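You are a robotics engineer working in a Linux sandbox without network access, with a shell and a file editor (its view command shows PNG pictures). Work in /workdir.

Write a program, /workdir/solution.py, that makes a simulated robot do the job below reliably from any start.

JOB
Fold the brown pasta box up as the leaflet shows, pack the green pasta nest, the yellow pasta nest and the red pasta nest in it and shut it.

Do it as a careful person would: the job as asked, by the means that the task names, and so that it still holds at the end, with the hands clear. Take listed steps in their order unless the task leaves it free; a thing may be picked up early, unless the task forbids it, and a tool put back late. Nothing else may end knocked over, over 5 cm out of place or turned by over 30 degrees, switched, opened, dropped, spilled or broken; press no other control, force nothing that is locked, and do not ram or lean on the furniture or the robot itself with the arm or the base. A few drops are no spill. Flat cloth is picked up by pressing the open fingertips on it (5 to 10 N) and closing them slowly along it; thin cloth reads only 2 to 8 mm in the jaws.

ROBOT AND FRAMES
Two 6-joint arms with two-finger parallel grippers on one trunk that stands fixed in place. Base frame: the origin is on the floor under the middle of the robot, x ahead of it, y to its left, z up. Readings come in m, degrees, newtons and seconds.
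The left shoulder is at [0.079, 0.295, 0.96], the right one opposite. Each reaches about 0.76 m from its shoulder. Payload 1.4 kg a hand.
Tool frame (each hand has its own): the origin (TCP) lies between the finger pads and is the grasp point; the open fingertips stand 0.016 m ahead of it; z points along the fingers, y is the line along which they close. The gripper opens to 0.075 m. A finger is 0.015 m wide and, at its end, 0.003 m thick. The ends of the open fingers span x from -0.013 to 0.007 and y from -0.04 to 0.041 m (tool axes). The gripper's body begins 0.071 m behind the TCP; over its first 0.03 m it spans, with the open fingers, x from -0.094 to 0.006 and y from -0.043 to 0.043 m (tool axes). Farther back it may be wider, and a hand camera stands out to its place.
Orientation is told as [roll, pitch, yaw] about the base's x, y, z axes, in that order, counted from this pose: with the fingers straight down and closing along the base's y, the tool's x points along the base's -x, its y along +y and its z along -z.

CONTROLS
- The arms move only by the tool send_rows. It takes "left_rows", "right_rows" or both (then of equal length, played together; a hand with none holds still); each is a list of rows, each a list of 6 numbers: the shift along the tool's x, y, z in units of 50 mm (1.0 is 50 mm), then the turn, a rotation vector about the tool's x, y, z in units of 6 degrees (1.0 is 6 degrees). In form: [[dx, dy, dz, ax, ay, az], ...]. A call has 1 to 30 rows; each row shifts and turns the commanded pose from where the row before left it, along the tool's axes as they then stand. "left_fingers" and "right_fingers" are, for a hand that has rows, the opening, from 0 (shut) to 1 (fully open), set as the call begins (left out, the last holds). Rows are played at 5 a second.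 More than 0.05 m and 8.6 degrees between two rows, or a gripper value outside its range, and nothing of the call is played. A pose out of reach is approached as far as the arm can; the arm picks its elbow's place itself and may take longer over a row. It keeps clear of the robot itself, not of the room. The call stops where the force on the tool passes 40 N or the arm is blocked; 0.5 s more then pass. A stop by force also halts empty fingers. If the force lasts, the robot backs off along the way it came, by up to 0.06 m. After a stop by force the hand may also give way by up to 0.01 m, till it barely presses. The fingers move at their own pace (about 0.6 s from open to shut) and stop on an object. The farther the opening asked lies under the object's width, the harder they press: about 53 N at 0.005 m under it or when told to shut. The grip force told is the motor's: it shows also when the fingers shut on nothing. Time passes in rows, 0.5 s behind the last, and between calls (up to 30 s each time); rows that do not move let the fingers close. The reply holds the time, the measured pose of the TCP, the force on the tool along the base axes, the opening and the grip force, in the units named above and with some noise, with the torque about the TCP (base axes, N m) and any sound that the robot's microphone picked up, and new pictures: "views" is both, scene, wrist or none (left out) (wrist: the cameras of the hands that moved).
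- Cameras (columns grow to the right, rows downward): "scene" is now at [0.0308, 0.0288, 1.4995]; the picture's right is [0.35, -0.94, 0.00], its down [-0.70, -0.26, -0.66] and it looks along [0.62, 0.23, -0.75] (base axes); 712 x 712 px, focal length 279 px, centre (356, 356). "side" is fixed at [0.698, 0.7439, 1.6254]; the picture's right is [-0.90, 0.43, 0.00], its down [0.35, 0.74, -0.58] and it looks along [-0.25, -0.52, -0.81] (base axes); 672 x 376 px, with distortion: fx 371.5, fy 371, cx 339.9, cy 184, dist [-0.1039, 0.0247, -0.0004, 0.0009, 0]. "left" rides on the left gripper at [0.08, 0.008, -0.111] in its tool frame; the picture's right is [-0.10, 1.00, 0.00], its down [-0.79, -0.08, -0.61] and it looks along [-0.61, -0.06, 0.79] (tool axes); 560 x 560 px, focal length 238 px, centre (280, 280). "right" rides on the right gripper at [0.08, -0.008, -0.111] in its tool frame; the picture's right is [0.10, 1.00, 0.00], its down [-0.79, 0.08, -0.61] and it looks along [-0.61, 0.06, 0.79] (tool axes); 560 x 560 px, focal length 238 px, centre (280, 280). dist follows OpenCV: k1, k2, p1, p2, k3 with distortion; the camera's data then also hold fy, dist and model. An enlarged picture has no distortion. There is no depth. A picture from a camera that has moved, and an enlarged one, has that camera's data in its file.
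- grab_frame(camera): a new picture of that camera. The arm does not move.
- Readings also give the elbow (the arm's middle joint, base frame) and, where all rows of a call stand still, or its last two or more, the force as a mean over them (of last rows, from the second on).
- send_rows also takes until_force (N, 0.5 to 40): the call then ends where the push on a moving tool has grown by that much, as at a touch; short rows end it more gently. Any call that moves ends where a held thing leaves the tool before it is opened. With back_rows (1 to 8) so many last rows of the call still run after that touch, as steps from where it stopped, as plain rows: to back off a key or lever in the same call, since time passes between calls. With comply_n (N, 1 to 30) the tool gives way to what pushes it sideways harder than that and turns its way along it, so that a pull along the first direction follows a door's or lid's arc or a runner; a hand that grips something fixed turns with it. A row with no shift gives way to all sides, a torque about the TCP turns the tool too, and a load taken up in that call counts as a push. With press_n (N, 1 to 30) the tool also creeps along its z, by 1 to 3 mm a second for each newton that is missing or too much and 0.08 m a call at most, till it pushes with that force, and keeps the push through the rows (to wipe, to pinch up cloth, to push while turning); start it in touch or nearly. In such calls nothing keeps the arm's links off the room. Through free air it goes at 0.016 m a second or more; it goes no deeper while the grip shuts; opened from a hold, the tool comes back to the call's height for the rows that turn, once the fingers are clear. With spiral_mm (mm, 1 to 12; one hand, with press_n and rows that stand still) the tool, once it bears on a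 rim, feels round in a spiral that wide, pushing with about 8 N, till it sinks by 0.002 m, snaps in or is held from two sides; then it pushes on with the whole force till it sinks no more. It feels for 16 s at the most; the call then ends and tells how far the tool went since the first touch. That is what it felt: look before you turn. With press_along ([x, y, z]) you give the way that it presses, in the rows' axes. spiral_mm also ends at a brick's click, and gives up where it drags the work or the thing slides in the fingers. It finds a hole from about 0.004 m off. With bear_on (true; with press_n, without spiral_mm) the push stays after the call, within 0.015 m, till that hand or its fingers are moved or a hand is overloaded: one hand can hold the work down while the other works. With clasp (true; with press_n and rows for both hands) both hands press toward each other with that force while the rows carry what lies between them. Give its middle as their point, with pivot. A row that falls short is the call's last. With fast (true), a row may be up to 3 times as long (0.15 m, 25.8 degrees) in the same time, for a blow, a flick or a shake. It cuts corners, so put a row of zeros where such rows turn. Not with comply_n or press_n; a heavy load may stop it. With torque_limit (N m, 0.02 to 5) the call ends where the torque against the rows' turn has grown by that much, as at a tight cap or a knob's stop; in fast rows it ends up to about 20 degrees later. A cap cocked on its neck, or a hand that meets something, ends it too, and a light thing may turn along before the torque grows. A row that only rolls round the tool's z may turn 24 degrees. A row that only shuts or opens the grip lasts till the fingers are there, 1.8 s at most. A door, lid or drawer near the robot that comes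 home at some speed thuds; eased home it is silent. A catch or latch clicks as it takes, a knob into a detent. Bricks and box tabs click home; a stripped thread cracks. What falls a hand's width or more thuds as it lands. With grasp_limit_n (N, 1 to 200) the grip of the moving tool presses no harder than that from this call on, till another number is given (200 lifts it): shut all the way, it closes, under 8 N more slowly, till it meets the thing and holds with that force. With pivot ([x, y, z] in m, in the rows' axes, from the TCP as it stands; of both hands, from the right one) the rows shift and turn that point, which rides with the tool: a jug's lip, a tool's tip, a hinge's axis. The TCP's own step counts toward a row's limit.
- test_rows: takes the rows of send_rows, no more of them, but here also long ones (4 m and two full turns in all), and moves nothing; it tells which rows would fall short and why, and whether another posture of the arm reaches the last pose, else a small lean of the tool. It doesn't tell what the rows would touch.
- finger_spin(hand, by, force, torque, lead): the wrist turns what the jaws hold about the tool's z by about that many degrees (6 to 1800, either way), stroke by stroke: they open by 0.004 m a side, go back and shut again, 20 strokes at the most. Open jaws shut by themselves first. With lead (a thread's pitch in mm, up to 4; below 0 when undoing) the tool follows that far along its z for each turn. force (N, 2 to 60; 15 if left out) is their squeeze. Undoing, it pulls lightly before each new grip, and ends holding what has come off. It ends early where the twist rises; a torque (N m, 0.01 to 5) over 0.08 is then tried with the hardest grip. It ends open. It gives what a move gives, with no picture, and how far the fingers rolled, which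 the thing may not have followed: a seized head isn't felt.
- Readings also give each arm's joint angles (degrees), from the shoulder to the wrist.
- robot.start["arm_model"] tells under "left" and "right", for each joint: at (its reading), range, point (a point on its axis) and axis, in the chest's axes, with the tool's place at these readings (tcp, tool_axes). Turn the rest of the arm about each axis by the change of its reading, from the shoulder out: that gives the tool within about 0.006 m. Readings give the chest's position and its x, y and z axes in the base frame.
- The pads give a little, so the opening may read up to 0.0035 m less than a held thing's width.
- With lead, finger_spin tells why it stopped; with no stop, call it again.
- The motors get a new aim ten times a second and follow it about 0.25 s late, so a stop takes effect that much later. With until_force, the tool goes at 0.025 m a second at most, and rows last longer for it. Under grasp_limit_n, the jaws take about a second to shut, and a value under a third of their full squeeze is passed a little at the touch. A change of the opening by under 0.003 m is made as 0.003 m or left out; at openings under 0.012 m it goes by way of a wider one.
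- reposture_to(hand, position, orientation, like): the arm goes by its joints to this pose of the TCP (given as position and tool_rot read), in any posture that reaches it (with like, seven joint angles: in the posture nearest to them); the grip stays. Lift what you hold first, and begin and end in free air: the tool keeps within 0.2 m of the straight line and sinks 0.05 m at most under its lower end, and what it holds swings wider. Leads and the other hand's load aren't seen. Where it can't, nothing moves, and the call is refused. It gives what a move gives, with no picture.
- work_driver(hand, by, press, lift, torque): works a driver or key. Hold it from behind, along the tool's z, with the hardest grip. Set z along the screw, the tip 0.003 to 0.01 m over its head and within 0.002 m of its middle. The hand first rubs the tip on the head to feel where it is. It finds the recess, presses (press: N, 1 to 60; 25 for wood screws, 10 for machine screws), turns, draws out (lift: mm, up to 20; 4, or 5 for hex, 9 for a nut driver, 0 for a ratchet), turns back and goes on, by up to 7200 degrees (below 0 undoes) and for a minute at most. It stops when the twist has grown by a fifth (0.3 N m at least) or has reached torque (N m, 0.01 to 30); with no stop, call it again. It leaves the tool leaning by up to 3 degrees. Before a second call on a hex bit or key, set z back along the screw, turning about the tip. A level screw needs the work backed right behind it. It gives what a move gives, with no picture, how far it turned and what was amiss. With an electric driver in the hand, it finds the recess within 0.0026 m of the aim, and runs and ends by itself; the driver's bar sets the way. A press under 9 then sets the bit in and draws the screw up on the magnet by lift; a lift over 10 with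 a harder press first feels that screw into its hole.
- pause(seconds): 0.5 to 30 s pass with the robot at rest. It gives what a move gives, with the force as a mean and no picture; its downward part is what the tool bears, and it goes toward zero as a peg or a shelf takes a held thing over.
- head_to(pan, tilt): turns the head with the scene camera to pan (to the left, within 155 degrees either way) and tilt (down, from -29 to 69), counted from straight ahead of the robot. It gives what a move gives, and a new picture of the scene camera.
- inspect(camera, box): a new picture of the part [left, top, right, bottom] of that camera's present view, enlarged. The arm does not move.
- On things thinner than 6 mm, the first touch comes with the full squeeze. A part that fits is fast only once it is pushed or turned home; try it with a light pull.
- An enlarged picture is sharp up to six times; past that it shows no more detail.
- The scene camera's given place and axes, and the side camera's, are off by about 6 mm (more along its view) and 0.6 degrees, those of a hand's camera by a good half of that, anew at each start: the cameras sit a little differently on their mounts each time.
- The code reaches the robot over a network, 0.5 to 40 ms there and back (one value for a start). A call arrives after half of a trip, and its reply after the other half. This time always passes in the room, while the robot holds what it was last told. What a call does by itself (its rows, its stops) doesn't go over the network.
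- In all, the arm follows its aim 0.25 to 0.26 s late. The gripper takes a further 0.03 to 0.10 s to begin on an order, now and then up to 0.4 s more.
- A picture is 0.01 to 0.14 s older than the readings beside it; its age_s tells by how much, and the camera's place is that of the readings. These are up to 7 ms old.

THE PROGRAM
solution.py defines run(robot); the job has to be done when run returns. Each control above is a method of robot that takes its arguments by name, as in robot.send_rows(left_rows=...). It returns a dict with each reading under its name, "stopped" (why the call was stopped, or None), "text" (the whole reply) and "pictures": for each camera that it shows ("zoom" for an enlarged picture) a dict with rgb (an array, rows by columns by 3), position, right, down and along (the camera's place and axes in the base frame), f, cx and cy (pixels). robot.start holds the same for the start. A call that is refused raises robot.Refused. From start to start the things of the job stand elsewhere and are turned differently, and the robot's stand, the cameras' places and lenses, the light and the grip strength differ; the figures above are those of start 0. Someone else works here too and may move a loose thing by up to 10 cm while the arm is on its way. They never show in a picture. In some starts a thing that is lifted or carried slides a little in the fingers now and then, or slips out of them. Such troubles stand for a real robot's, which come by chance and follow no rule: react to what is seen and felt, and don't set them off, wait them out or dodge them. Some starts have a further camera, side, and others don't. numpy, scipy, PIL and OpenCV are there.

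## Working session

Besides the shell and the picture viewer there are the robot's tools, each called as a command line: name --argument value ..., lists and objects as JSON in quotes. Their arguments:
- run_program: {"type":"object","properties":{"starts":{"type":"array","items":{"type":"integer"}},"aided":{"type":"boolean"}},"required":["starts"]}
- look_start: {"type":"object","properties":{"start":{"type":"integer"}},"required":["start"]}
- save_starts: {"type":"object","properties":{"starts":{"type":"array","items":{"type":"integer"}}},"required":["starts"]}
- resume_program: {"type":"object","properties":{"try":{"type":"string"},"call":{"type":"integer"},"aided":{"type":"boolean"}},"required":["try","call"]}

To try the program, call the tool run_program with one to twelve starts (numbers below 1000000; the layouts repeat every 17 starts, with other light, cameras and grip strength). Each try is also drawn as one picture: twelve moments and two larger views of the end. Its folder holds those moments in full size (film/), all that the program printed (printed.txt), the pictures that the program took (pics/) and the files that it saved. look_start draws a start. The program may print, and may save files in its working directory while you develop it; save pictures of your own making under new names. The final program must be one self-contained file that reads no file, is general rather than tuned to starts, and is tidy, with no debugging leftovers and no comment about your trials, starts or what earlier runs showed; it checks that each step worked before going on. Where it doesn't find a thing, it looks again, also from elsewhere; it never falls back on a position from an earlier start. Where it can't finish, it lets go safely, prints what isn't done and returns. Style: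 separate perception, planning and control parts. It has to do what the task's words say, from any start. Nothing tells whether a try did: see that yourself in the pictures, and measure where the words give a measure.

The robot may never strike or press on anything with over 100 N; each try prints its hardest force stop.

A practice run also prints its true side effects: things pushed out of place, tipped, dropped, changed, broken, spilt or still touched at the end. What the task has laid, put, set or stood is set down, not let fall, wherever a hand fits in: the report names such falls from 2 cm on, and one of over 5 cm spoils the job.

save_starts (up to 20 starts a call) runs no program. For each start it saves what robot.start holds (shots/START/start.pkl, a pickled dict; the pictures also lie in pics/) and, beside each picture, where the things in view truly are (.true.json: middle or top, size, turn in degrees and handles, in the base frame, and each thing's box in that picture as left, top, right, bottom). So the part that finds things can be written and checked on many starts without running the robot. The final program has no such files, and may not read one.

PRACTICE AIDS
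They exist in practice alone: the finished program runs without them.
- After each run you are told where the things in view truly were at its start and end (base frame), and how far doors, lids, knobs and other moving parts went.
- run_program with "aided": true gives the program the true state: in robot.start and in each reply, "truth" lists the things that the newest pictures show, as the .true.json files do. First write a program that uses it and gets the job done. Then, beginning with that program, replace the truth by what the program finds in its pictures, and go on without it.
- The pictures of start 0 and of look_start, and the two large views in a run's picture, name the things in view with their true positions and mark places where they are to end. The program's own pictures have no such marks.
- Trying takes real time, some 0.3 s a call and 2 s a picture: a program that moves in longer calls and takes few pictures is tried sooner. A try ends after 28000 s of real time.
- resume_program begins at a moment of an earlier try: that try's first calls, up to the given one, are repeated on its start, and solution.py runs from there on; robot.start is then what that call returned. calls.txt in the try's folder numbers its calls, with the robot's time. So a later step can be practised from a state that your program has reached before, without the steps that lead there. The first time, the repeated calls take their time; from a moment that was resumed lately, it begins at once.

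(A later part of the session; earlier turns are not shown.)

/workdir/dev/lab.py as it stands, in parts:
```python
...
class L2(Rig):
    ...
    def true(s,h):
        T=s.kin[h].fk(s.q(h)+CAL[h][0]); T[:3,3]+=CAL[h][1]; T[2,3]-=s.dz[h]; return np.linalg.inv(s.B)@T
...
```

```bash
cd /workdir; cat src/a_math.py src/c_arm.py src/f_rig.py
```

```text
"""Folds a pasta box from its flat blank, packs three pasta nests in it and shuts it.

Lengths are in mm, angles in degrees (joint angles in radians) and forces in N.
"""
import itertools

import cv2
import numpy as np
from scipy.ndimage import gaussian_filter1d
from scipy.optimize import least_squares
from scipy.spatial.transform import Rotation

HANDS = ('left', 'right')
X, Y, Z = np.eye(3)


class Trouble(Exception):
    """A step of the job can't be done."""


# ======================================================================================
# Geometry
# ======================================================================================

def sind(angle):
    return np.sin(np.radians(angle))


def cosd(angle):
    return np.cos(np.radians(angle))


def unit(v):
    v = np.asarray(v, float)
    return v / (np.linalg.norm(v, axis=-1, keepdims=True) + 1e-12)


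def dot(a, b):
    return (a * b).sum(-1)


def turn(axis, degrees):
    """Rotation matrices about one axis."""
    x, y, z = unit(axis)
    k = np.array([[0, -z, y], [z, 0, -x], [-y, x, 0]])
    a = np.radians(degrees)[..., None, None]
    return np.eye(3) + np.sin(a) * k + (1 - np.cos(a)) * (k @ k)


def rotate(rotation, v):
    return (rotation @ np.asarray(v, float)[..., None])[..., 0]


def pose(position=(0, 0, 0), rotation=np.eye(3)):
    position = np.asarray(position, float)
    out = np.zeros(np.broadcast_shapes(position.shape[:-1], rotation.shape[:-2]) + (4, 4))
    out[..., :3, :3], out[..., :3, 3], out[..., 3, 3] = rotation, position, 1
    return out


def inverse(frame):
    back = np.swapaxes(frame[..., :3, :3], -1, -2)
    return pose(-rotate(back, frame[..., :3, 3]), back)


def place(frame, points):
    """Points (n, 3), or one point, carried by each of the frames."""
    points = np.asarray(points, float)
    if points.ndim == 1:
        return rotate(frame[..., :3, :3], points) + frame[..., :3, 3]
    return points @ np.swapaxes(frame[..., :3, :3], -1, -2) + frame[..., None, :3, 3]


def swing(point, axis, degrees):
    """The motion of turning about a line."""
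    rotation = turn(axis, degrees)
    return pose(point - rotate(rotation, point), rotation)


def twist(v):
    """The pose for a shift and a rotation vector (radians)."""
    return pose(v[:3], Rotation.from_rotvec(v[3:6]).as_matrix())


def untwist(frame):
    return np.concatenate([frame[..., :3, 3], Rotation.from_matrix(frame[..., :3, :3]).as_rotvec()], -1)


def between(a, b, share):
    step = untwist(inverse(a) @ b)
    return a @ twist(step * share)


def nearest_rotation(matrix):
    u, _, v = np.linalg.svd(matrix)
    return u @ v


def angle_about(axis, a, b):
    """Signed angle (radians) from a to b, seen along the axis."""
    return np.arctan2(dot(np.cross(a, b), axis), dot(a, b) - dot(a, axis) * dot(b, axis))


def pointing(z, x):
    """The rotation whose z axis is z and whose x axis is as near to x as it can be."""
    z = unit(z)
    x = unit(x - z * dot(z, np.asarray(x, float))[..., None])
    return np.stack([x, np.cross(z, x), z], -1)


def held_at(point, rotation, spot):
    """The tool pose that has its spot (tool frame) at the point."""
    return pose(point - rotate(rotation, spot), rotation)


# ======================================================================================
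# Model of an arm
# ======================================================================================

class Chain:
    """The six joints of an arm, as the robot describes them."""

    USED = [0, 1, 3, 4, 5, 6]

    def __init__(self, start, hand):
        model = start['arm_model'][hand]
        chest = np.array(start['chest position']) * 1000
        self.home = np.radians(model['at'])[self.USED]
        self.low, self.high = np.radians(model['range'])[self.USED].T
        self.points = np.array(model['point'])[self.USED] * 1000 + chest
        self.axes = unit(np.array(model['axis'])[self.USED])
        self.tool = pose(np.array(model['tcp']) * 1000 + chest, nearest_rotation(np.array(model['tool_axes']).T))
        self.wrist = self.points[5] + self.axes[5] * dot(self.points[4] - self.points[5], self.axes[5])

    def links(self, q):
        """How each link has moved from its home pose: (..., 6, 4, 4)."""
        moved, out = np.eye(4), []
        for i in range(6):
            moved = moved @ swing(self.points[i], self.axes[i], np.degrees(q[..., i] - self.home[i]))
            out.append(moved)
        return np.stack(out, -3)

    def forward(self, q):
        return self.links(q)[..., 5, :, :] @ self.tool

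    def joints(self, q):
        """A point on each joint's axis, and that axis."""
        links = self.links(q)
        return rotate(links[..., :3, :3], self.points) + links[..., :3, 3], rotate(links[..., :3, :3], self.axes)

    def torques(self, q, point, force):
        """The joint torques (N m) that make the tool push with a force at a point."""
        points, axes = self.joints(q)
        return dot(axes, np.cross(point[..., None, :] - points, np.asarray(force)[..., None, :])) / 1000

    def solve(self, tool):
        """Joint angles for tool poses. Beyond reach the elbow comes out past straight."""
        p, a = self.points, self.axes
        moved = tool @ inverse(self.tool)
        normal = a[1]
        wrist = place(moved, self.wrist) - p[0]
        outward = np.cross(normal, Z)
        d0 = angle_about(a[0], outward * np.sign(outward @ (self.wrist - p[0])), wrist)
        back = turn(a[0], -np.degrees(d0))
        wrist, rest = rotate(back, wrist) + p[0], back @ moved[..., :3, :3]
        aim = rotate(rest, a[5])
        d4 = (np.arcsin(np.clip(aim @ normal, -1, 1)) - np.arcsin(a[5] @ normal)) * np.sign(np.cross(a[4], a[5]) @ normal)
        tilt = turn(a[4], np.degrees(d4))
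        pitch = angle_about(normal, rotate(tilt, a[5]), aim)
        lean = turn(normal, np.degrees(pitch))
        d5 = angle_about(a[5], a[4], rotate(np.swapaxes(lean @ tilt, -1, -2) @ rest, a[4]))
        span = wrist - rotate(lean, self.wrist - p[3]) - p[1]
        upper, fore = p[2] - p[1], p[3] - p[2]
        cosine = (dot(span, span) - upper @ upper - fore @ fore) / (2 * np.sqrt((upper @ upper) * (fore @ fore)))
        bend = np.arccos(np.clip(cosine, -1, 1)) - 3 * np.maximum(cosine - 1, 0)
        bent = angle_about(normal, upper, fore)
        d2 = np.sign(bent) * bend - bent
        d1 = angle_about(normal, upper + rotate(turn(normal, np.degrees(d2)), fore), span)
        q = self.home + np.stack([d0, d1, d2, pitch - d1 - d2, d4, d5], -1)
        middle = (self.low + self.high) / 2
        return (q - middle + np.pi) % (2 * np.pi) - np.pi + middle

    def margin(self, q):
        """Degrees left to the nearest joint's end, or to a stretched elbow."""
        low = np.maximum(self.low, np.radians([-180, -180, 20, -180, -180, -180]))
        return np.degrees(np.minimum(q - low, self.high - q).min(-1))


class Arm:
    """An arm with what is known of how its true pose differs from its readings."""

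    STIFFNESS = np.array([310, 300, 300, 20, 18, 12.0])
    FRICTION = np.array([1.0, 1.5, 1.5, 0.12, 0.1, 0.1])
    GIVE = np.array([0.0, 0.0, 0.0, 0.0, 0.0, 0.0])

    def __init__(self, start, hand):
        self.hand = hand
        self.chain = Chain(start, hand)
        self.offsets, self.shift, self.mount = np.zeros(6), np.zeros(3), np.zeros(6)
        self.camera = inverse(self.read_pose(start)) @ camera_pose(start['pictures'][hand])
        self.camera[:3, 3] = 80, 7.5 if hand == 'left' else -7.5, -111

    def read_pose(self, reply):
        rotation = Rotation.from_euler('xyz', reply[self.hand + '_tool_rot'], degrees=True).as_matrix()
        return pose(np.array(reply[self.hand + '_position']) * 1000, rotation * [-1, 1, -1])

    def read_joints(self, reply):
        return self.chain.solve(self.read_pose(reply))

    def sag(self, q):
        """How far the hand's weight bends the wrist beyond what the motors read."""
        return self.GIVE * self.chain.torques(q, place(self.chain.forward(q), (-40, 0, -110)), (0, 0, -9.0)) * (np.arange(6) > 2)

    def true_joints(self, q, aim=None):
        """The joints' true angles at readings q, with the motors aiming at aim."""
        torque = 0 if aim is None else self.STIFFNESS * (aim - q)
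        return q + self.offsets + self.sag(q) - self.GIVE * torque

    def tool(self, q):
        return pose(self.shift) @ self.chain.forward(q)

    def solve(self, tool):
        return self.chain.solve(pose(-self.shift) @ tool)

    def aim(self, q, force=(0, 0, 0), spot=(0, 0, 0)):
        """What to tell the motors, so that the joints truly stand at q while the tool's spot pushes with the force."""
        torque = self.chain.torques(q, place(self.chain.forward(q), spot), force)
        return q - self.offsets - self.sag(q) + torque * (1 / self.STIFFNESS + self.GIVE)

    def push(self, q, aim, spot):
        """The force with which the tool's spot pushes, as the motors' lag shows it."""
        levers = self.chain.torques(q, place(self.chain.forward(q), spot), np.eye(3)).T
        return np.linalg.lstsq(levers / self.FRICTION[:, None], self.STIFFNESS * (aim - q) / self.FRICTION, rcond=None)[0]


def camera_pose(picture):
    return pose(np.array(picture['position']) * 1000, nearest_rotation(np.c_[picture['right'], picture['down'], picture['along']]))


# ======================================================================================
# Control
# ======================================================================================

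FAST, STEADY, SLOW = 35.0, 12.0, 4.0
FULL_GAP = 75.0


class Rig:
    """Moves the arms along paths of motor angles and keeps track of what they were told."""

    def __init__(self, robot, start):
        self.robot, self.reply = robot, robot.start
        self.arms = {hand: Arm(start, hand) for hand in HANDS}
        self.aims = {hand: self.read(hand) for hand in HANDS}

    def read(self, hand):
        return self.arms[hand].read_joints(self.reply)

    def joints(self, hand):
        return self.arms[hand].true_joints(self.read(hand), self.aims[hand])

    def tool(self, hand):
        return self.arms[hand].tool(self.joints(hand))

    def gap(self, hand):
        return self.reply[hand + '_finger_gap'] * 1000

    def push(self, hand, spot):
        return self.arms[hand].push(self.read(hand), self.aims[hand], spot)

    def _rows(self, hand, aims, pace):
        """The aims, evenly spaced at about pace mm a row."""
        chain = self.arms[hand].chain
        aims = np.vstack([self.aims[hand], aims])
        share = np.linspace(0, len(aims) - 1, 4 * len(aims) + 20)
        aims = np.stack([np.interp(share, np.arange(len(aims)), joint) for joint in aims.T], 1)
        tools = chain.forward(aims)
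        steps = untwist(inverse(tools[:-1]) @ tools[1:])
        cost = np.maximum(np.linalg.norm(steps[:, :3], axis=1) / pace,
                          np.degrees(np.linalg.norm(steps[:, 3:], axis=1)) / min(7.5, 0.5 * pace))
        cost = np.r_[0, np.cumsum(cost + 1e-9)]
        marks = np.linspace(0, cost[-1], int(np.ceil(cost[-1])) + 1)[1:]
        return np.stack([np.interp(marks, cost, joint) for joint in aims.T], 1)

    def play(self, paths, pace=STEADY, gaps=None, rest=0, **options):
        """Sends each hand in paths along its aims. Tells whether they ran to the end."""
        paths = {hand: self._rows(hand, aims, pace) for hand, aims in paths.items()}
        count = max(len(aims) for aims in paths.values()) + rest
        paths = {hand: aims[np.minimum(np.arange(count), len(aims) - 1)] for hand, aims in paths.items()}
        for first in range(0, count, 30):
            call = dict(options)
            if first + 30 < count:
                call.pop('views', None)
            for hand, aims in paths.items():
                tools = self.arms[hand].chain.forward(np.vstack([self.aims[hand], aims[first:first + 30]]))
                steps = untwist(inverse(tools[:-1]) @ tools[1:])
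                call[hand + '_rows'] = (steps / np.r_[[50] * 3, [np.radians(6)] * 3]).tolist()
                if gaps and hand in gaps:
                    call[hand + '_fingers'] = float(np.clip(gaps[hand] / FULL_GAP, 0, 1))
            self.reply = self.robot.send_rows(**call)
            if self.reply['stopped'] or 'out of reach' in self.reply['text']:
                for hand in (HANDS if self.reply['stopped'] else paths):
                    self.aims[hand] = self.read(hand)
                return False
            for hand, aims in paths.items():
                self.aims[hand] = aims[first:first + 30][-1]
        return True
```

```bash
cd /workdir; cat dev/lab.py dev/ops.py dev/vis0.py dev/lab2.py dev/e5.py mk.sh last.sh /tmp/load.py; ls pics runs
```

```text
CAL={'left': ([-0.00447, 0.00674, -0.00689, -0.06468, -0.00612, 0.02893], [-0.01792, 0.00113, 0.00113]), 'right': ([0.0122, 0.02865, -0.03072, 0.0067, 0.03364, 0.01326], [-0.00406, -0.0023, -0.00101])}
MODEL=pickle.load(open('/workdir/shots/9/start.pkl','rb'))
Rx=lambda a:Rot.from_euler('x',a,degrees=True).as_matrix()
Ry=lambda a:Rot.from_euler('y',a,degrees=True).as_matrix()
Rz=lambda a:Rot.from_euler('z',a,degrees=True).as_matrix()
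def about(p,R): return pose(np.array(p)-R@np.array(p),R)
class L2(Rig):
    """poses are true poses in the box frame, mm for points"""
    def __init__(s,robot):
        Rig.__init__(s,robot); s.kin={h:Kin(MODEL,h) for h in CAL}; s.track(); s.dz={h:0 for h in CAL}
        s.scene=None
    def track(s):
        if any(t['name']=='brown pasta box' for t in s.r['truth']): s.B=box_truth(s.r)
    def q(s,h): return joints(s,h)
    def true(s,h):
        T=s.kin[h].fk(s.q(h)+CAL[h][0]); T[:3,3]+=CAL[h][1]; T[2,3]-=s.dz[h]; return np.linalg.inv(s.B)@T
    def pt(s,h,off=(0,0,16)): return (s.true(h)@[*(np.array(off)/1000),1])[:3]*1000
    def C(s,h,p,R,off=(0,0,16),F=(0,0,0),M=(0,0,0)):
        k=s.kin[h]; off=np.array(off)/1000; G=s.B@tip_pose(np.array(p)/1000,R,off); G[:3,3]-=CAL[h][1]; G[2,3]+=s.dz[h]
        q,e=k.ik(G,s.q(h))
        if e>1e-3: q,e=k.ik(G)
        if e>1e-3: log('IK miss',h,round(e,4),np.degrees(q).round())
        _,_,A=k.fk(q,True)
        q=q+(point_jac(k,q,off).T@(s.B[:3,:3]@F)+A@(s.B[:3,:3]@M))/KP-CAL[h][0]
        if np.any(q<k.lim[:,0]) or np.any(q>k.lim[:,1]): log('limit',h,np.degrees(q).round())
        return k.fk(q)
    def jgo(s,h,T,**kw):
        k=s.kin[h]; q0,_=k.ik(s.cmd[h],s.q(h)); q1,e=k.ik(T,q0)
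        if e>1e-3: q1,e=k.ik(T)
        n=max(1,int(np.abs(q1-q0).max()/0.1)+1)
        return s.go(**{h:[k.fk(q0+(q1-q0)*(i+1)/n) for i in range(n)]},**kw)
    def say(s,tag,*hs,off=(0,0,16)):
        f=lambda v,k=1:','.join(f'{x:.{k}f}' for x in v)
        log(tag,*[f"{h[0]} p={f(s.pt(h,off))} z={f(s.true(h)[:3,2],2)} F={f(s.B[:3,:3].T@felt(s,h,np.array(off)/1000),0)} g={s.r[h+'_finger_gap']*1000:.1f}/{s.r[h+'_grip_force']:.0f}" for h in hs],angles(s.r), *[l for l in s.r['text'].split('\n') if 'sound' in l or 'click' in l])
    def look(s,p=(0,0,30),half=70):
        if s.scene is None:
            d=(s.B@[0,0,0,1])[:3]-[0.03,0,1.5]; s.head(float(np.degrees(np.arctan2(d[1],d[0]))),60)
        return s.zoom((s.B@[*(np.array(p)/1000),1])[:3],half)
    def side(s,p=(0,0,30),half=70):
        return s.zoom((s.B@[*(np.array(p)/1000),1])[:3],half,'side',MODEL['pictures']['side'])
    def touch(s,h,p,R,off=(0,0,16),step=2.0):
        p=np.array(p,float)
        while True:
            s.go(**{h:s.C(h,p,R,off)},step=0.005)
            z=s.pt(h,off)[2]
            if z-p[2]>3.5: return z+0.6
            p[2]-=step
    def park(s,h):
        T=s.cmd[h].copy(); T[2,3]=max(T[2,3],0.93); s.go(**{h:T})
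        s.jgo(h,pose([0.3,0.42 if h=='left' else -0.35,1.05],rpy(0,0,0)))
def rot(ax,a): return Rot.from_rotvec(unit(ax)*a,degrees=True).as_matrix()
UP=np.array([0,0,1.0])
class Lever:
    def __init__(s,g,h,O,d,L,cam,tilt=0,back=21):
        s.g=g; s.h=h; s.O=np.array([*O,1.3]); s.d=np.array([*d,0.0]); s.L=L; s.back=back
        s.ax=np.cross(s.d,UP); x=unit(cam*s.ax)
        s.R0=axes([0,0,-1],x=x)@Ry(tilt); s.sy=np.sign(s.R0[:,1]@s.d); s.tx=1 if abs(tilt)<3 else (5.5 if tilt<0 else -3.5)
        s.I=s.O-s.d*back+[0,0,1.3]
    def shape(s,th,sl):
        E=np.array([s.back+s.L*cd(th)+1.3*sd(th),s.L*sd(th)-1.3*cd(th)-1.3]); n=np.hypot(*E)
        return np.degrees(np.arctan2(E[1],E[0])-np.arcsin(sl/n)),np.sqrt(n*n-sl*sl)
    def off(s,gap): return (s.tx,-s.sy*gap/2,16)
    def R(s,r): return rot(s.ax,r)@s.R0
    def C(s,r,gap,N=0,up=0,M=0): return s.g.C(s.h,s.I+[0,0,up],s.R(r),s.off(gap),F=(0,0,-N),M=s.ax*M)
    def go(s,T,f=None,**kw): return s.g.go(**{s.h:T},lf=f,rf=f,**kw)
    def say(s,t): s.g.say(t,s.h,off=s.off(s.g.r[s.h+'_finger_gap']*1000))
    def seat(s,N,gap=75,r=-2):
        s.go(s.C(r,gap,up=5),gap/75,hold=1); s.go([s.C(r,gap),s.C(r,gap,N)],step=0.004); s.say('seat')
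    def rise(s,r,gap,up=12):
        s.go(s.C(r,gap+8,10),min(1,(gap+8)/75),hold=1,grasp_limit_n=200); s.go(s.C(r,gap+8,up=up)); s.say('free')
    def grip(s,th0,th1,S,N,step=3,stages=1):
        sl=s.L*sd(th0)-0.5 if th0 else 0
        s.seat(N)
        s.go(s.C(-2,s.shape(th0,sl)[1],N),0,hold=4,grasp_limit_n=S); s.say('shut')
        for ths in np.array_split(np.linspace(th0,th1,int((th1-th0)/step)+1)[1:],stages):
            s.go([s.C(*s.shape(t,sl),N-3,M=0.3) for t in ths]); s.say(f'th{ths[-1]:.0f}')
        s.rise(*s.shape(th1,sl))
    def finish(s,th0,th1,N):
        sl=s.L*sd(th0)-0.5; r,gap=s.shape(th0,sl)
        s.seat(N,min(75,gap+10)); n=6
        for t in np.linspace(th0,th1,n+1):
            r,gap=s.shape(t,sl); s.go(s.C(r,gap,N,M=0.15),gap/75,grasp_limit_n=200); s.say(f'th{t:.0f} r{r:.0f} g{gap:.0f}')
        s.go(s.C(r,gap+12,10),(gap+12)/75,hold=1)
        s.go([s.C(r-10,gap+12,up=8),s.C(r-15,gap+12,up=70)]); s.say('free')
def now(g,n):
    return [t['now'] for t in g.r['truth'] if t['name']=='brown pasta box '+n][0]
def side(g,h,sx,cam,S=18,top1=26,tilt=0,y=0,top=108):
    v=Lever(g,h,(sx*91.5,y),(sx,0),48,cam*-sx,tilt); n='right side' if sx>0 else 'left side'
    g.jgo(h,v.C(-2,75,up=70),lf=1,rf=1)
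    v.grip(0,top1,S,S+8,stages=2)
    g.track(); v.grip(now(g,n),62,12,22,step=4,stages=3)
    g.track(); v.finish(now(g,n),top,20)
def hold(g,h,p,R,N=25,F=(0,0),off=(5,0,16)):
    g.jgo(h,g.C(h,[*p,70],R,off),lf=0,rf=0,grasp_limit_n=200); g.go(**{h:g.C(h,[*p,9],R,off)})
    g.go(**{h:[g.C(h,[*p,2.6],R,off),g.C(h,[*p,1],R,off,F=(*F,-N))]},step=0.006); g.say('hold',h,off=off)
def unhold(g,h,R,off=(5,0,16),up=70):
    p=g.pt(h,off); p[2]=2.6
    g.go(**{h:[g.C(h,p,R,off),g.C(h,p+[0,0,up],R,off)]})
class Scoop:
    def __init__(s,g,h,O,d,L,cam,lean=30,tilt=0,sl=6,M=0.3):
        s.g=g; s.h=h; s.O=np.array([*O,1.3]); s.d=np.array([*d,0.0]); s.L=L; s.sl=sl; s.lean=lean; s.M=M
        s.ax=np.cross(s.d,UP); s.R=rot(s.ax,-lean)@axes([0,0,-1],x=cam*s.ax)@Ry(tilt); s.sy=-np.sign(s.R[:,1]@s.d)
        s.off=(1,s.sy*2.5,16)
    def dirs(s,th): return s.d*cd(th)+UP*sd(th), -s.d*sd(th)+UP*cd(th)
    def p(s,th):
        u,n=s.dirs(th); a=min(0,th-(97-s.lean)); u2,_=s.dirs(th-a)
        return s.O+u*s.L-n*1.3-u2*s.sl
    def C(s,th,load=1,back=0):
        u,n=s.dirs(th); F=(n*s.M/s.L*1000-u*4*np.clip((70-th)/40,0,1))*load
        return s.g.C(s.h,s.p(th)+s.d*back,s.R,s.off,F=F)
    def go(s,T,**kw): return s.g.go(**{s.h:T},**kw)
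    def say(s,t): s.g.say(t,s.h,off=s.off)
import cv2
TH = 0.0026
def cam_pose(p): return pose(p['position'], np.c_[p['right'], p['down'], p['along']])
def ortho(T):
    U, _, V = np.linalg.svd(T[:3, :3]); return pose(T[:3, 3], U @ V)
def project(p, C, X):
    d = (X - C[:3, 3]) @ C[:3, :3]; z = np.maximum(d[..., 2:], 1e-3)
    return p['f'] * d[..., :2] / z + [p['cx'] - 0.5, p['cy'] - 0.5]
def twist(v): return pose(v[:3], Rot.from_rotvec(v[3:6]).as_matrix())
HALF = [[(85.6, -178), (88.3, -131), (88.3, -126)], [(94.5, -133.5), (127.5, -133.5), (137.5, -113.5), (137.5, -75)], [(139.5, -74), (139.5, 74)],
        [(137.5, 75), (137.5, 109.6), (127.5, 129.6), (97, 129.6)], [(97, 136), (103, 140), (115, 156), (126.3, 176), (126.3, 247.5), (87, 262)], [(81.4, 268.5), (69.7, 308.5), (0, 308.5)],
        [(0, -178), (31, -178)], [(35, -181), (65, -181)], [(69, -178), (85.6, -178)]]
LINES = [[(93.4, -122), (93.4, -80)], [(93, 78), (93, 122)], [(34, -70.3), (66, -70.3)]]
def flat_samples(step=3.0):
    P = []; T = []; N = []; K = []; I = []; i = 0
    for kind, group in ((0, HALF), (1, LINES)):
        for line in group:
            for a, b in zip(line[:-1], line[1:]):
                a = np.array(a, float); b = np.array(b, float); n = max(1, int(np.linalg.norm(b - a) / step)); t = unit(b - a)
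                for s in (1, -1):
                    for k in range(n):
                        q = a + (b - a) * (k + 0.5) / n
                        P.append([s * q[0] / 1000, q[1] / 1000, TH]); T.append([s * t[0], t[1], 0]); N.append([s * t[1], -t[0], 0]); K.append(kind); I.append(i)
                i += 1
    return [np.array(v) for v in (P, T, N, K, I)]
def features(rgb):
    L = np.log(rgb.astype('f4') + 12)
    return np.dstack([L @ np.array([0.4, 0.5, 0.1], 'f4'), L @ np.array([-0.7, 1.7, -1.0], 'f4')])
def profiles(F, uv, n, reach, sub=0.5):
    k = np.arange(-reach - 4, reach + 4.01, sub); t = n[:, ::-1] * [1, -1]; out = 0
    for s in (-1.5, -0.5, 0.5, 1.5):
        q = (uv[:, None] + k[None, :, None] * n[:, None] + s * t[:, None]).astype('f4')
        out = out + cv2.remap(F, q[..., 0], q[..., 1], cv2.INTER_LINEAR, borderMode=cv2.BORDER_REPLICATE) / 4
    return k, out
from scipy.ndimage import gaussian_filter1d as gf
def fit_flat(p, B, C, sigmas=((12, 8, 5), (4, 3, 2), (2, 1.5, 1, 1)), draw=False):
    P, T, N, K, I = flat_samples(); F = features(p['rgb']); H, W = F.shape[:2]
    P = P @ B[:3, :3].T + B[:3, 3]; T = T @ B[:3, :3].T; N = N @ B[:3, :3].T
    C0 = C.copy()
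    for sig in sigmas:
        facing = ((C[:3, 3] - P) * N).sum(1) > 0
        X = P - np.outer(facing & (K == 0), [0, 0, TH / 2])
        uv = project(p, C, X); t = project(p, C, X + 1e-4 * T) - uv; t /= np.linalg.norm(t, axis=1)[:, None] + 1e-12
        n = t[:, ::-1] * [1, -1]; n *= np.sign(((project(p, C, X + 1e-4 * N) - uv) * n).sum(1))[:, None]
        ok = (uv > 3).all(1) & (uv[:, 0] < W - 4) & (uv[:, 1] < H - 4) & ((X - C[:3, 3]) @ C[:3, 2] > 0.03)
        k, pr = profiles(F, uv, n, int(2.5 * sig[0]) + 2)
        lum = pr[..., 0]
        lit = (gf((lum > np.median(lum[ok]) - 0.45) * 1.0, 2, axis=1, mode='nearest') > 0.5)
        side = np.roll(lit, 10, 1) & np.roll(lit, -10, 1)
        step = np.clip(gf(pr[..., 1], 2.5, axis=1, order=1) * 2.5 * 2.5 / 0.12, 0, 1)
        dark = np.clip((gf(lum, 2.5, axis=1, order=2) * 2.5 ** 2 / 0.06), 0, None); dark = dark / (1 + dark)
        S = (step * (K == 0)[:, None] + 1.5 * dark * (facing | (K == 1))[:, None]) ** 3 * side * ok[:, None]
        J = np.stack([((project(p, C @ twist(e * 1e-5), X) - uv) * n).sum(1) / 1e-5 for e in np.eye(6)], 1)
        d = np.zeros(6)
        for s in sig:
            for _ in range(4):
                w = S * np.exp(-0.5 * ((k[None] - (J @ d)[:, None]) / s) ** 2); m = w.sum(1)
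                mean = (w * k).sum(1) / (m + 1e-9); c = m / (m + 0.5)
                A = (J * c[:, None]).T @ J / s ** 2 + np.diag(1 / np.r_[[0.01] * 3, [0.05] * 3] ** 2)
                d = np.linalg.solve(A, (J * c[:, None]).T @ mean / s ** 2)
        res = mean - J @ d; C = C @ twist(d)
    if draw:
        im = p['rgb'].copy()
        for q, cc in zip(project(p, C, X)[ok], c[ok]): cv2.circle(im, (int(round(q[0])), int(round(q[1]))), 1, (0, 0, 255) if cc > 0.5 else (255, 0, 0), -1)
        return C, A, im, (c, res, I, ((project(p, C, X + 1e-3 * N) - project(p, C, X)) * n).sum(1), facing)
    return C, A
import pickle
np.set_printoptions(precision=1, suppress=True, linewidth=170)
_log=open('log.txt','w')
def log(*a): print(*a,file=_log,flush=True)
SHORT = {'left side': 'L', 'right side': 'R', 'left front ear': 'lf', 'right front ear': 'rf', 'left back ear': 'lb', 'right back ear': 'rb', 'front wall': 'F', 'wall top': 'T', 'inner wall': 'I', 'back wall': 'B', 'lid': 'D', 'lid flap': 'P', 'left lid wing': 'lw', 'right lid wing': 'rw'}
def angles(r):
    tr = {t['name'][16:]: t for t in r.get('truth', [])}
    a = ' '.join(f"{k}={tr[n]['now']:.0f}" for n, k in SHORT.items() if n in tr and abs(tr[n]['now']) > 0.5)
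    return a + ''.join(f" |{t['centre'][0]*1000:.0f},{t['centre'][1]*1000:.0f},{t['centre'][2]*1000:.0f},{t['yaw']:.0f}" + (f" tilt {t['tilt']}" if t['tilt'] else '') for t in r.get('truth', []) if t['name'] == 'brown pasta box')
def box_truth(r):
    t = [t for t in r['truth'] if t['name'] == 'brown pasta box'][0]
    return pose([t['centre'][0]*1000, t['centre'][1]*1000, 750], turn(Z,t['yaw']))
def slim(r): return {k:v for k,v in r.items()}
def run(robot):
    g=Rig(robot,robot.start); B=box_truth(robot.start); rng=np.random.default_rng(2); data=[]
    park={h:g.arms[h].solve(pose([280,s*480,1050],np.diag([-1.,1,-1]))) for h,s in (('left',1),('right',-1))}
    g.play({h:[park[h]] for h in HANDS},FAST)
    d=B[:3,3]-[30,0,1500]; r=robot.head_to(pan=float(np.degrees(np.arctan2(d[1],d[0]))),tilt=60); p=r['pictures']['scene']; data.append(('scene',0,r))
    c=place(inverse(camera_pose(p)),place(B,[0,65,0])); u,v=p['f']*c[:2]/c[2]+356
    data.append(('zoom',0,robot.inspect(camera='scene',box=[int(u-95),int(v-95),int(u+95),int(v+95)])))
    for h in HANDS:
        a=g.arms[h]; base=a.chain.points[0]
        def pick(zr,box):
            while True:
                p=place(B,[rng.uniform(-box[0],box[0]),rng.uniform(-box[1],box[1]),rng.uniform(*zr)])
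                az=np.degrees(np.arctan2(*(p-base)[1::-1]))
                R=turn(Z,az)@turn(Y,rng.uniform(-45,20))@turn(X,rng.uniform(-35,35))@turn(Z,rng.uniform(-110,110))@np.diag([-1.,1,-1])
                T=held_at(p,R,[1,0,16]); q=a.solve(T); C=T@a.camera; e=rotate(R,[-0.3,0,0.95]); hit=place(inverse(B),C[:3,3]+e*(750-C[2,3])/e[2])
                low=place(T,[[-94,45,-45],[-94,-45,-45],[95,0,-111]])[:,2].min()
                if a.chain.margin(q)<14 or abs(hit[0])>80 or abs(hit[1]-20)>110 or C[0,3]<230 or e[2]>-0.6 or low<775: continue
                return p,R,q
        def travel(q):
            T=g.tool(h); T[2,3]=max(T[2,3],850); U=a.tool(q); U[2,3]=max(U[2,3],850)
            g.play({h:a.aim(np.array([a.solve(T),a.solve(U),q]))},FAST,gaps={h:gap},rest=1,views='wrist')
        gap=75
        for i in range(16):
            p,R,q=pick((30,200),(130,130)); travel(q); data.append((h,g.aims[h].copy(),g.reply))
        gap=0
        for i in range(6):
            p,R,q=pick((0,0),(60,50)); low=min([[6,2.5,16],[6,-2.5,16],[-4,2.5,16],[-4,-2.5,16]],key=lambda s:rotate(R,s)[2])
            travel(a.solve(held_at(p+[0,0,30],R,low))); z=22
            while True:
                g.play({h:[a.aim(a.solve(held_at(p+[0,0,z],R,low)))]},SLOW)
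                t=place(g.tool(h),low); z-=3
                if t[2]-(750+z+3)>4 or z<-30: break
            q=g.joints(h); log(h,i,'touch',t,rotate(R,Z)*100)
            for F in ((0,0,-6),(0,0,-16),(0,0,-28),(4,0,-22),(-4,0,-22),(0,4,-22),(0,-4,-22),(0,0,-16),(0,0,-6)):
                g.play({h:[a.aim(q,F,low)]},SLOW,rest=1,**({'views':'wrist'} if F[2] in (-6,-28) else {})); data.append((h+'%d'%i,g.aims[h].copy(),g.reply,low))
                if i<2: log(F,place(g.tool(h),low)-t,g.push(h,low),angles(g.reply))
        gap=75; travel(park[h])
    pickle.dump((B,robot.start,data),open('data.pkl','wb'))
#!/bin/sh
cat src/[a-y]_*.py dev/lab2.py "$@" > solution.py
#!/bin/bash
ls -d /workdir/runs/* | sort -V | tail -1
import pickle,time,os,glob,sys
os.chdir('/tmp')
for f in sorted(glob.glob('/workdir/src/[a-y]_*.py'))+['/workdir/dev/lab2.py']: exec(compile(open(f).read(),f,'exec'))
pics:

runs:
002_start3
003_start3
004_start3
005_start9
006_start9
007_start9
008_start9
009_start9
010_start9
011_start9
012_start9
013_start9
014_start9
015_start9
016_start9
```

View /workdir/start0/pics/000_scene.png

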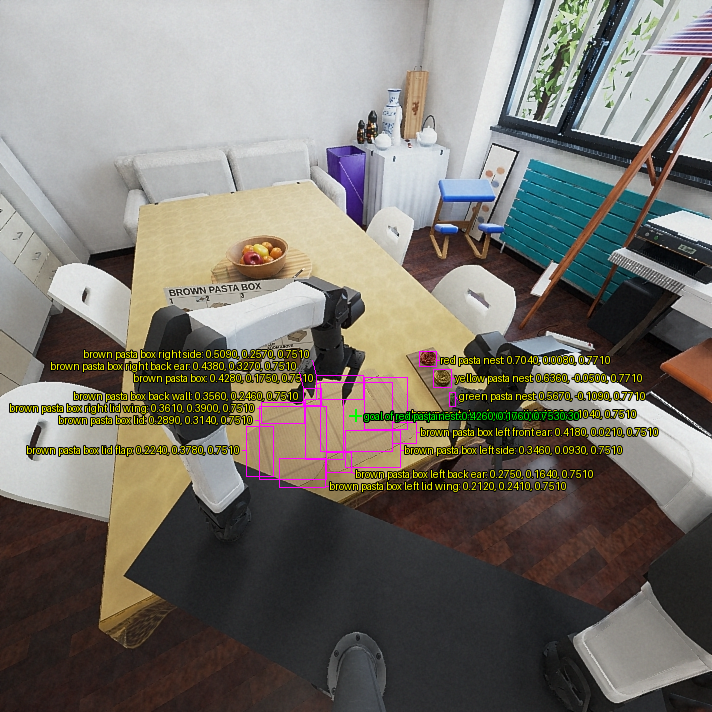

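View /workdir/start0/pics/000_side.png

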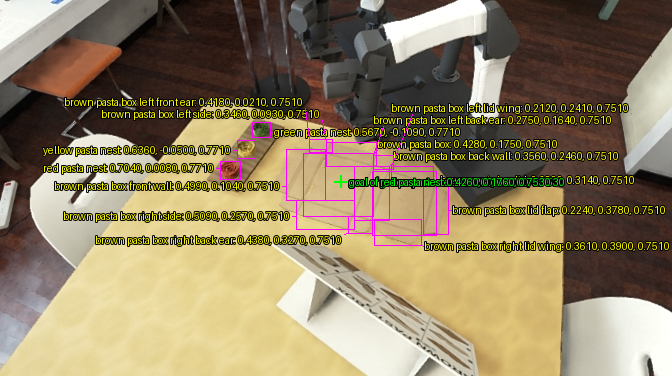

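```bash
cd /workdir; ls runs/002_start3 runs/002_start3/pics | head -60; python3 -c "
import json
d=json.load(open('shots/0/pics/000_scene.true.json'))
for t in (d if isinstance(d,list) else d.get('things',d)): print({k:v for k,v in t.items() if k!='box'})
" | cut -c1-420 | head -30
```

```text
runs/002_start3:
calls.txt
film
film.png
pics
printed.txt
solution.py

runs/002_start3/pics:
000_left.json
000_left.png
000_right.json
000_right.png
000_scene.json
000_scene.png
000_side.json
000_side.png
001_scene.json
001_scene.png
002_scene.json
002_scene.png
003_zoom.json
003_zoom.png
004_zoom.json
004_zoom.png
005_zoom.json
005_zoom.png
006_zoom.json
006_zoom.png
007_zoom.json
007_zoom.png
008_scene.json
008_scene.png
009_zoom.json
009_zoom.png
010_zoom.json
010_zoom.png
011_zoom.json
011_zoom.png
{'name': 'brown pasta box', 'centre': [0.428, 0.175, 0.751], 'size': [0.183, 0.153, 0.003], 'yaw': 45.0, 'tilt': 0, 'foot_top_z': [0.75, 0.753]}
{'name': 'green pasta nest', 'centre': [0.567, -0.109, 0.771], 'size': [0.054, 0.054, 0.024], 'yaw': -49.0, 'tilt': 0, 'foot_top_z': [0.759, 0.783]}
{'name': 'brown pasta box inside', 'top': [0.426, 0.176, 0.753], 'size': [0.156, 0.116], 'yaw': 45.0}
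{'name': 'yellow pasta nest', 'centre': [0.636, -0.05, 0.771], 'size': [0.054, 0.054, 0.024], 'yaw': 1.0, 'tilt': 0, 'foot_top_z': [0.759, 0.783]}
{'name': 'red pasta nest', 'centre': [0.704, 0.008, 0.771], 'size': [0.054, 0.054, 0.024], 'yaw': 51.0, 'tilt': 0, 'foot_top_z': [0.759, 0.783]}
{'name': 'brown pasta box back wall', 'centre': [0.356, 0.246, 0.751], 'moves': 'turns', 'axis': [0.71, 0.71, 0.0], 'pivot': [0.373, 0.229, 0.751], 'now': -0.0, 'shut_open': [90.0, 0.0]}
{'name': 'brown pasta box left back ear', 'centre': [0.275, 0.164, 0.751], 'handles': [[0.267, 0.185, 0.751]], 'moves': 'turns', 'axis': [0.71, 0.71, 0.0], 'pivot': [0.294, 0.144, 0.751], 'now': 0.0, 'shut_open': [90.0, 0.0]}
{'name': 'brown pasta box left side', 'centre': [0.346, 0.093, 0.751], 'moves': 'turns', 'axis': [-0.71, 0.71, 0.0], 'pivot': [0.363, 0.11, 0.751], 'now': 0.0, 'shut_open': [90.0, 0.0]}
{'name': 'brown pasta box lid', 'centre': [0.289, 0.314, 0.751], 'moves': 'turns', 'axis': [0.71, 0.71, 0.0], 'pivot': [0.339, 0.263, 0.751], 'now': 0.0, 'shut_open': [90.0, 0.0]}
{'name': 'brown pasta box left lid wing', 'centre': [0.212, 0.241, 0.751], 'handles': [[0.195, 0.239, 0.751]], 'moves': 'turns', 'axis': [-0.71, 0.71, 0.0], 'pivot': [0.227, 0.252, 0.751], 'now': 0.0, 'shut_open': [90.0, 0.0]}
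{'name': 'brown pasta box right back ear', 'centre': [0.438, 0.327, 0.751], 'handles': [[0.421, 0.339, 0.751]], 'moves': 'turns', 'axis': [0.71, 0.71, 0.0], 'pivot': [0.458, 0.309, 0.751], 'now': 0.0, 'shut_open': [90.0, 0.0]}
{'name': 'brown pasta box left front ear', 'centre': [0.418, 0.021, 0.751], 'handles': [[0.441, 0.012, 0.751]], 'moves': 'turns', 'axis': [-0.71, -0.71, 0.0], 'pivot': [0.397, 0.041, 0.751], 'now': -0.0, 'shut_open': [90.0, 0.0]}
{'name': 'brown pasta box right side', 'centre': [0.509, 0.257, 0.751], 'moves': 'turns', 'axis': [0.71, -0.71, 0.0], 'pivot': [0.492, 0.24, 0.751], 'now': 0.0, 'shut_open': [90.0, 0.0]}
{'name': 'brown pasta box right lid wing', 'centre': [0.361, 0.39, 0.751], 'handles': [[0.363, 0.408, 0.751]], 'moves': 'turns', 'axis': [0.71, -0.71, 0.0], 'pivot': [0.35, 0.375, 0.751], 'now': 0.0, 'shut_open': [90.0, 0.0]}
{'name': 'brown pasta box front wall', 'centre': [0.499, 0.104, 0.751], 'moves': 'turns', 'axis': [-0.71, -0.71, 0.0], 'pivot': [0.482, 0.121, 0.751], 'now': -0.0, 'shut_open': [90.0, 0.0]}
{'name': 'brown pasta box lid flap', 'centre': [0.224, 0.378, 0.751], 'handles': [[0.216, 0.387, 0.751]], 'moves': 'turns', 'axis': [0.71, 0.71, 0.0], 'pivot': [0.238, 0.364, 0.751], 'now': 0.0, 'shut_open': [90.0, 0.0]}
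```

```bash
cd /workdir; python3 dev/grid.py /tmp/g.png 3 520 runs/002_start3/pics/003_zoom.png runs/002_start3/pics/004_zoom.png runs/002_start3/pics/005_zoom.png runs/002_start3/pics/006_zoom.png runs/002_start3/pics/007_zoom.png runs/002_start3/pics/009_zoom.png; cat runs/002_start3/calls.txt | cut -c1-150 | head -20; cat dev/grid.py
```

```text
1 1.8 s send_rows
2 3.0 s head_to
3 3.0 s inspect
4 3.1 s inspect
5 3.2 s inspect
6 3.2 s inspect
7 3.3 s inspect
8 4.5 s head_to
9 4.5 s inspect
10 4.5 s inspect
11 4.6 s inspect
import sys,glob
from PIL import Image, ImageDraw
# usage: grid.py out cols size files...
out,cols,size=sys.argv[1],int(sys.argv[2]),int(sys.argv[3]); fs=sys.argv[4:]
rows=(len(fs)+cols-1)//cols
ims=[Image.open(f).convert('RGB') for f in fs]
h=max(int(size*im.height/im.width) for im in ims)
g=Image.new('RGB',(cols*size,rows*h))
for i,(f,im) in enumerate(zip(fs,ims)):
    im=im.resize((size,int(size*im.height/im.width)),Image.LANCZOS); ImageDraw.Draw(im).text((4,4),f.split('/')[-1][:-4],fill=(255,0,0))
    g.paste(im,((i%cols)*size,(i//cols)*h))
g.save(out)
```

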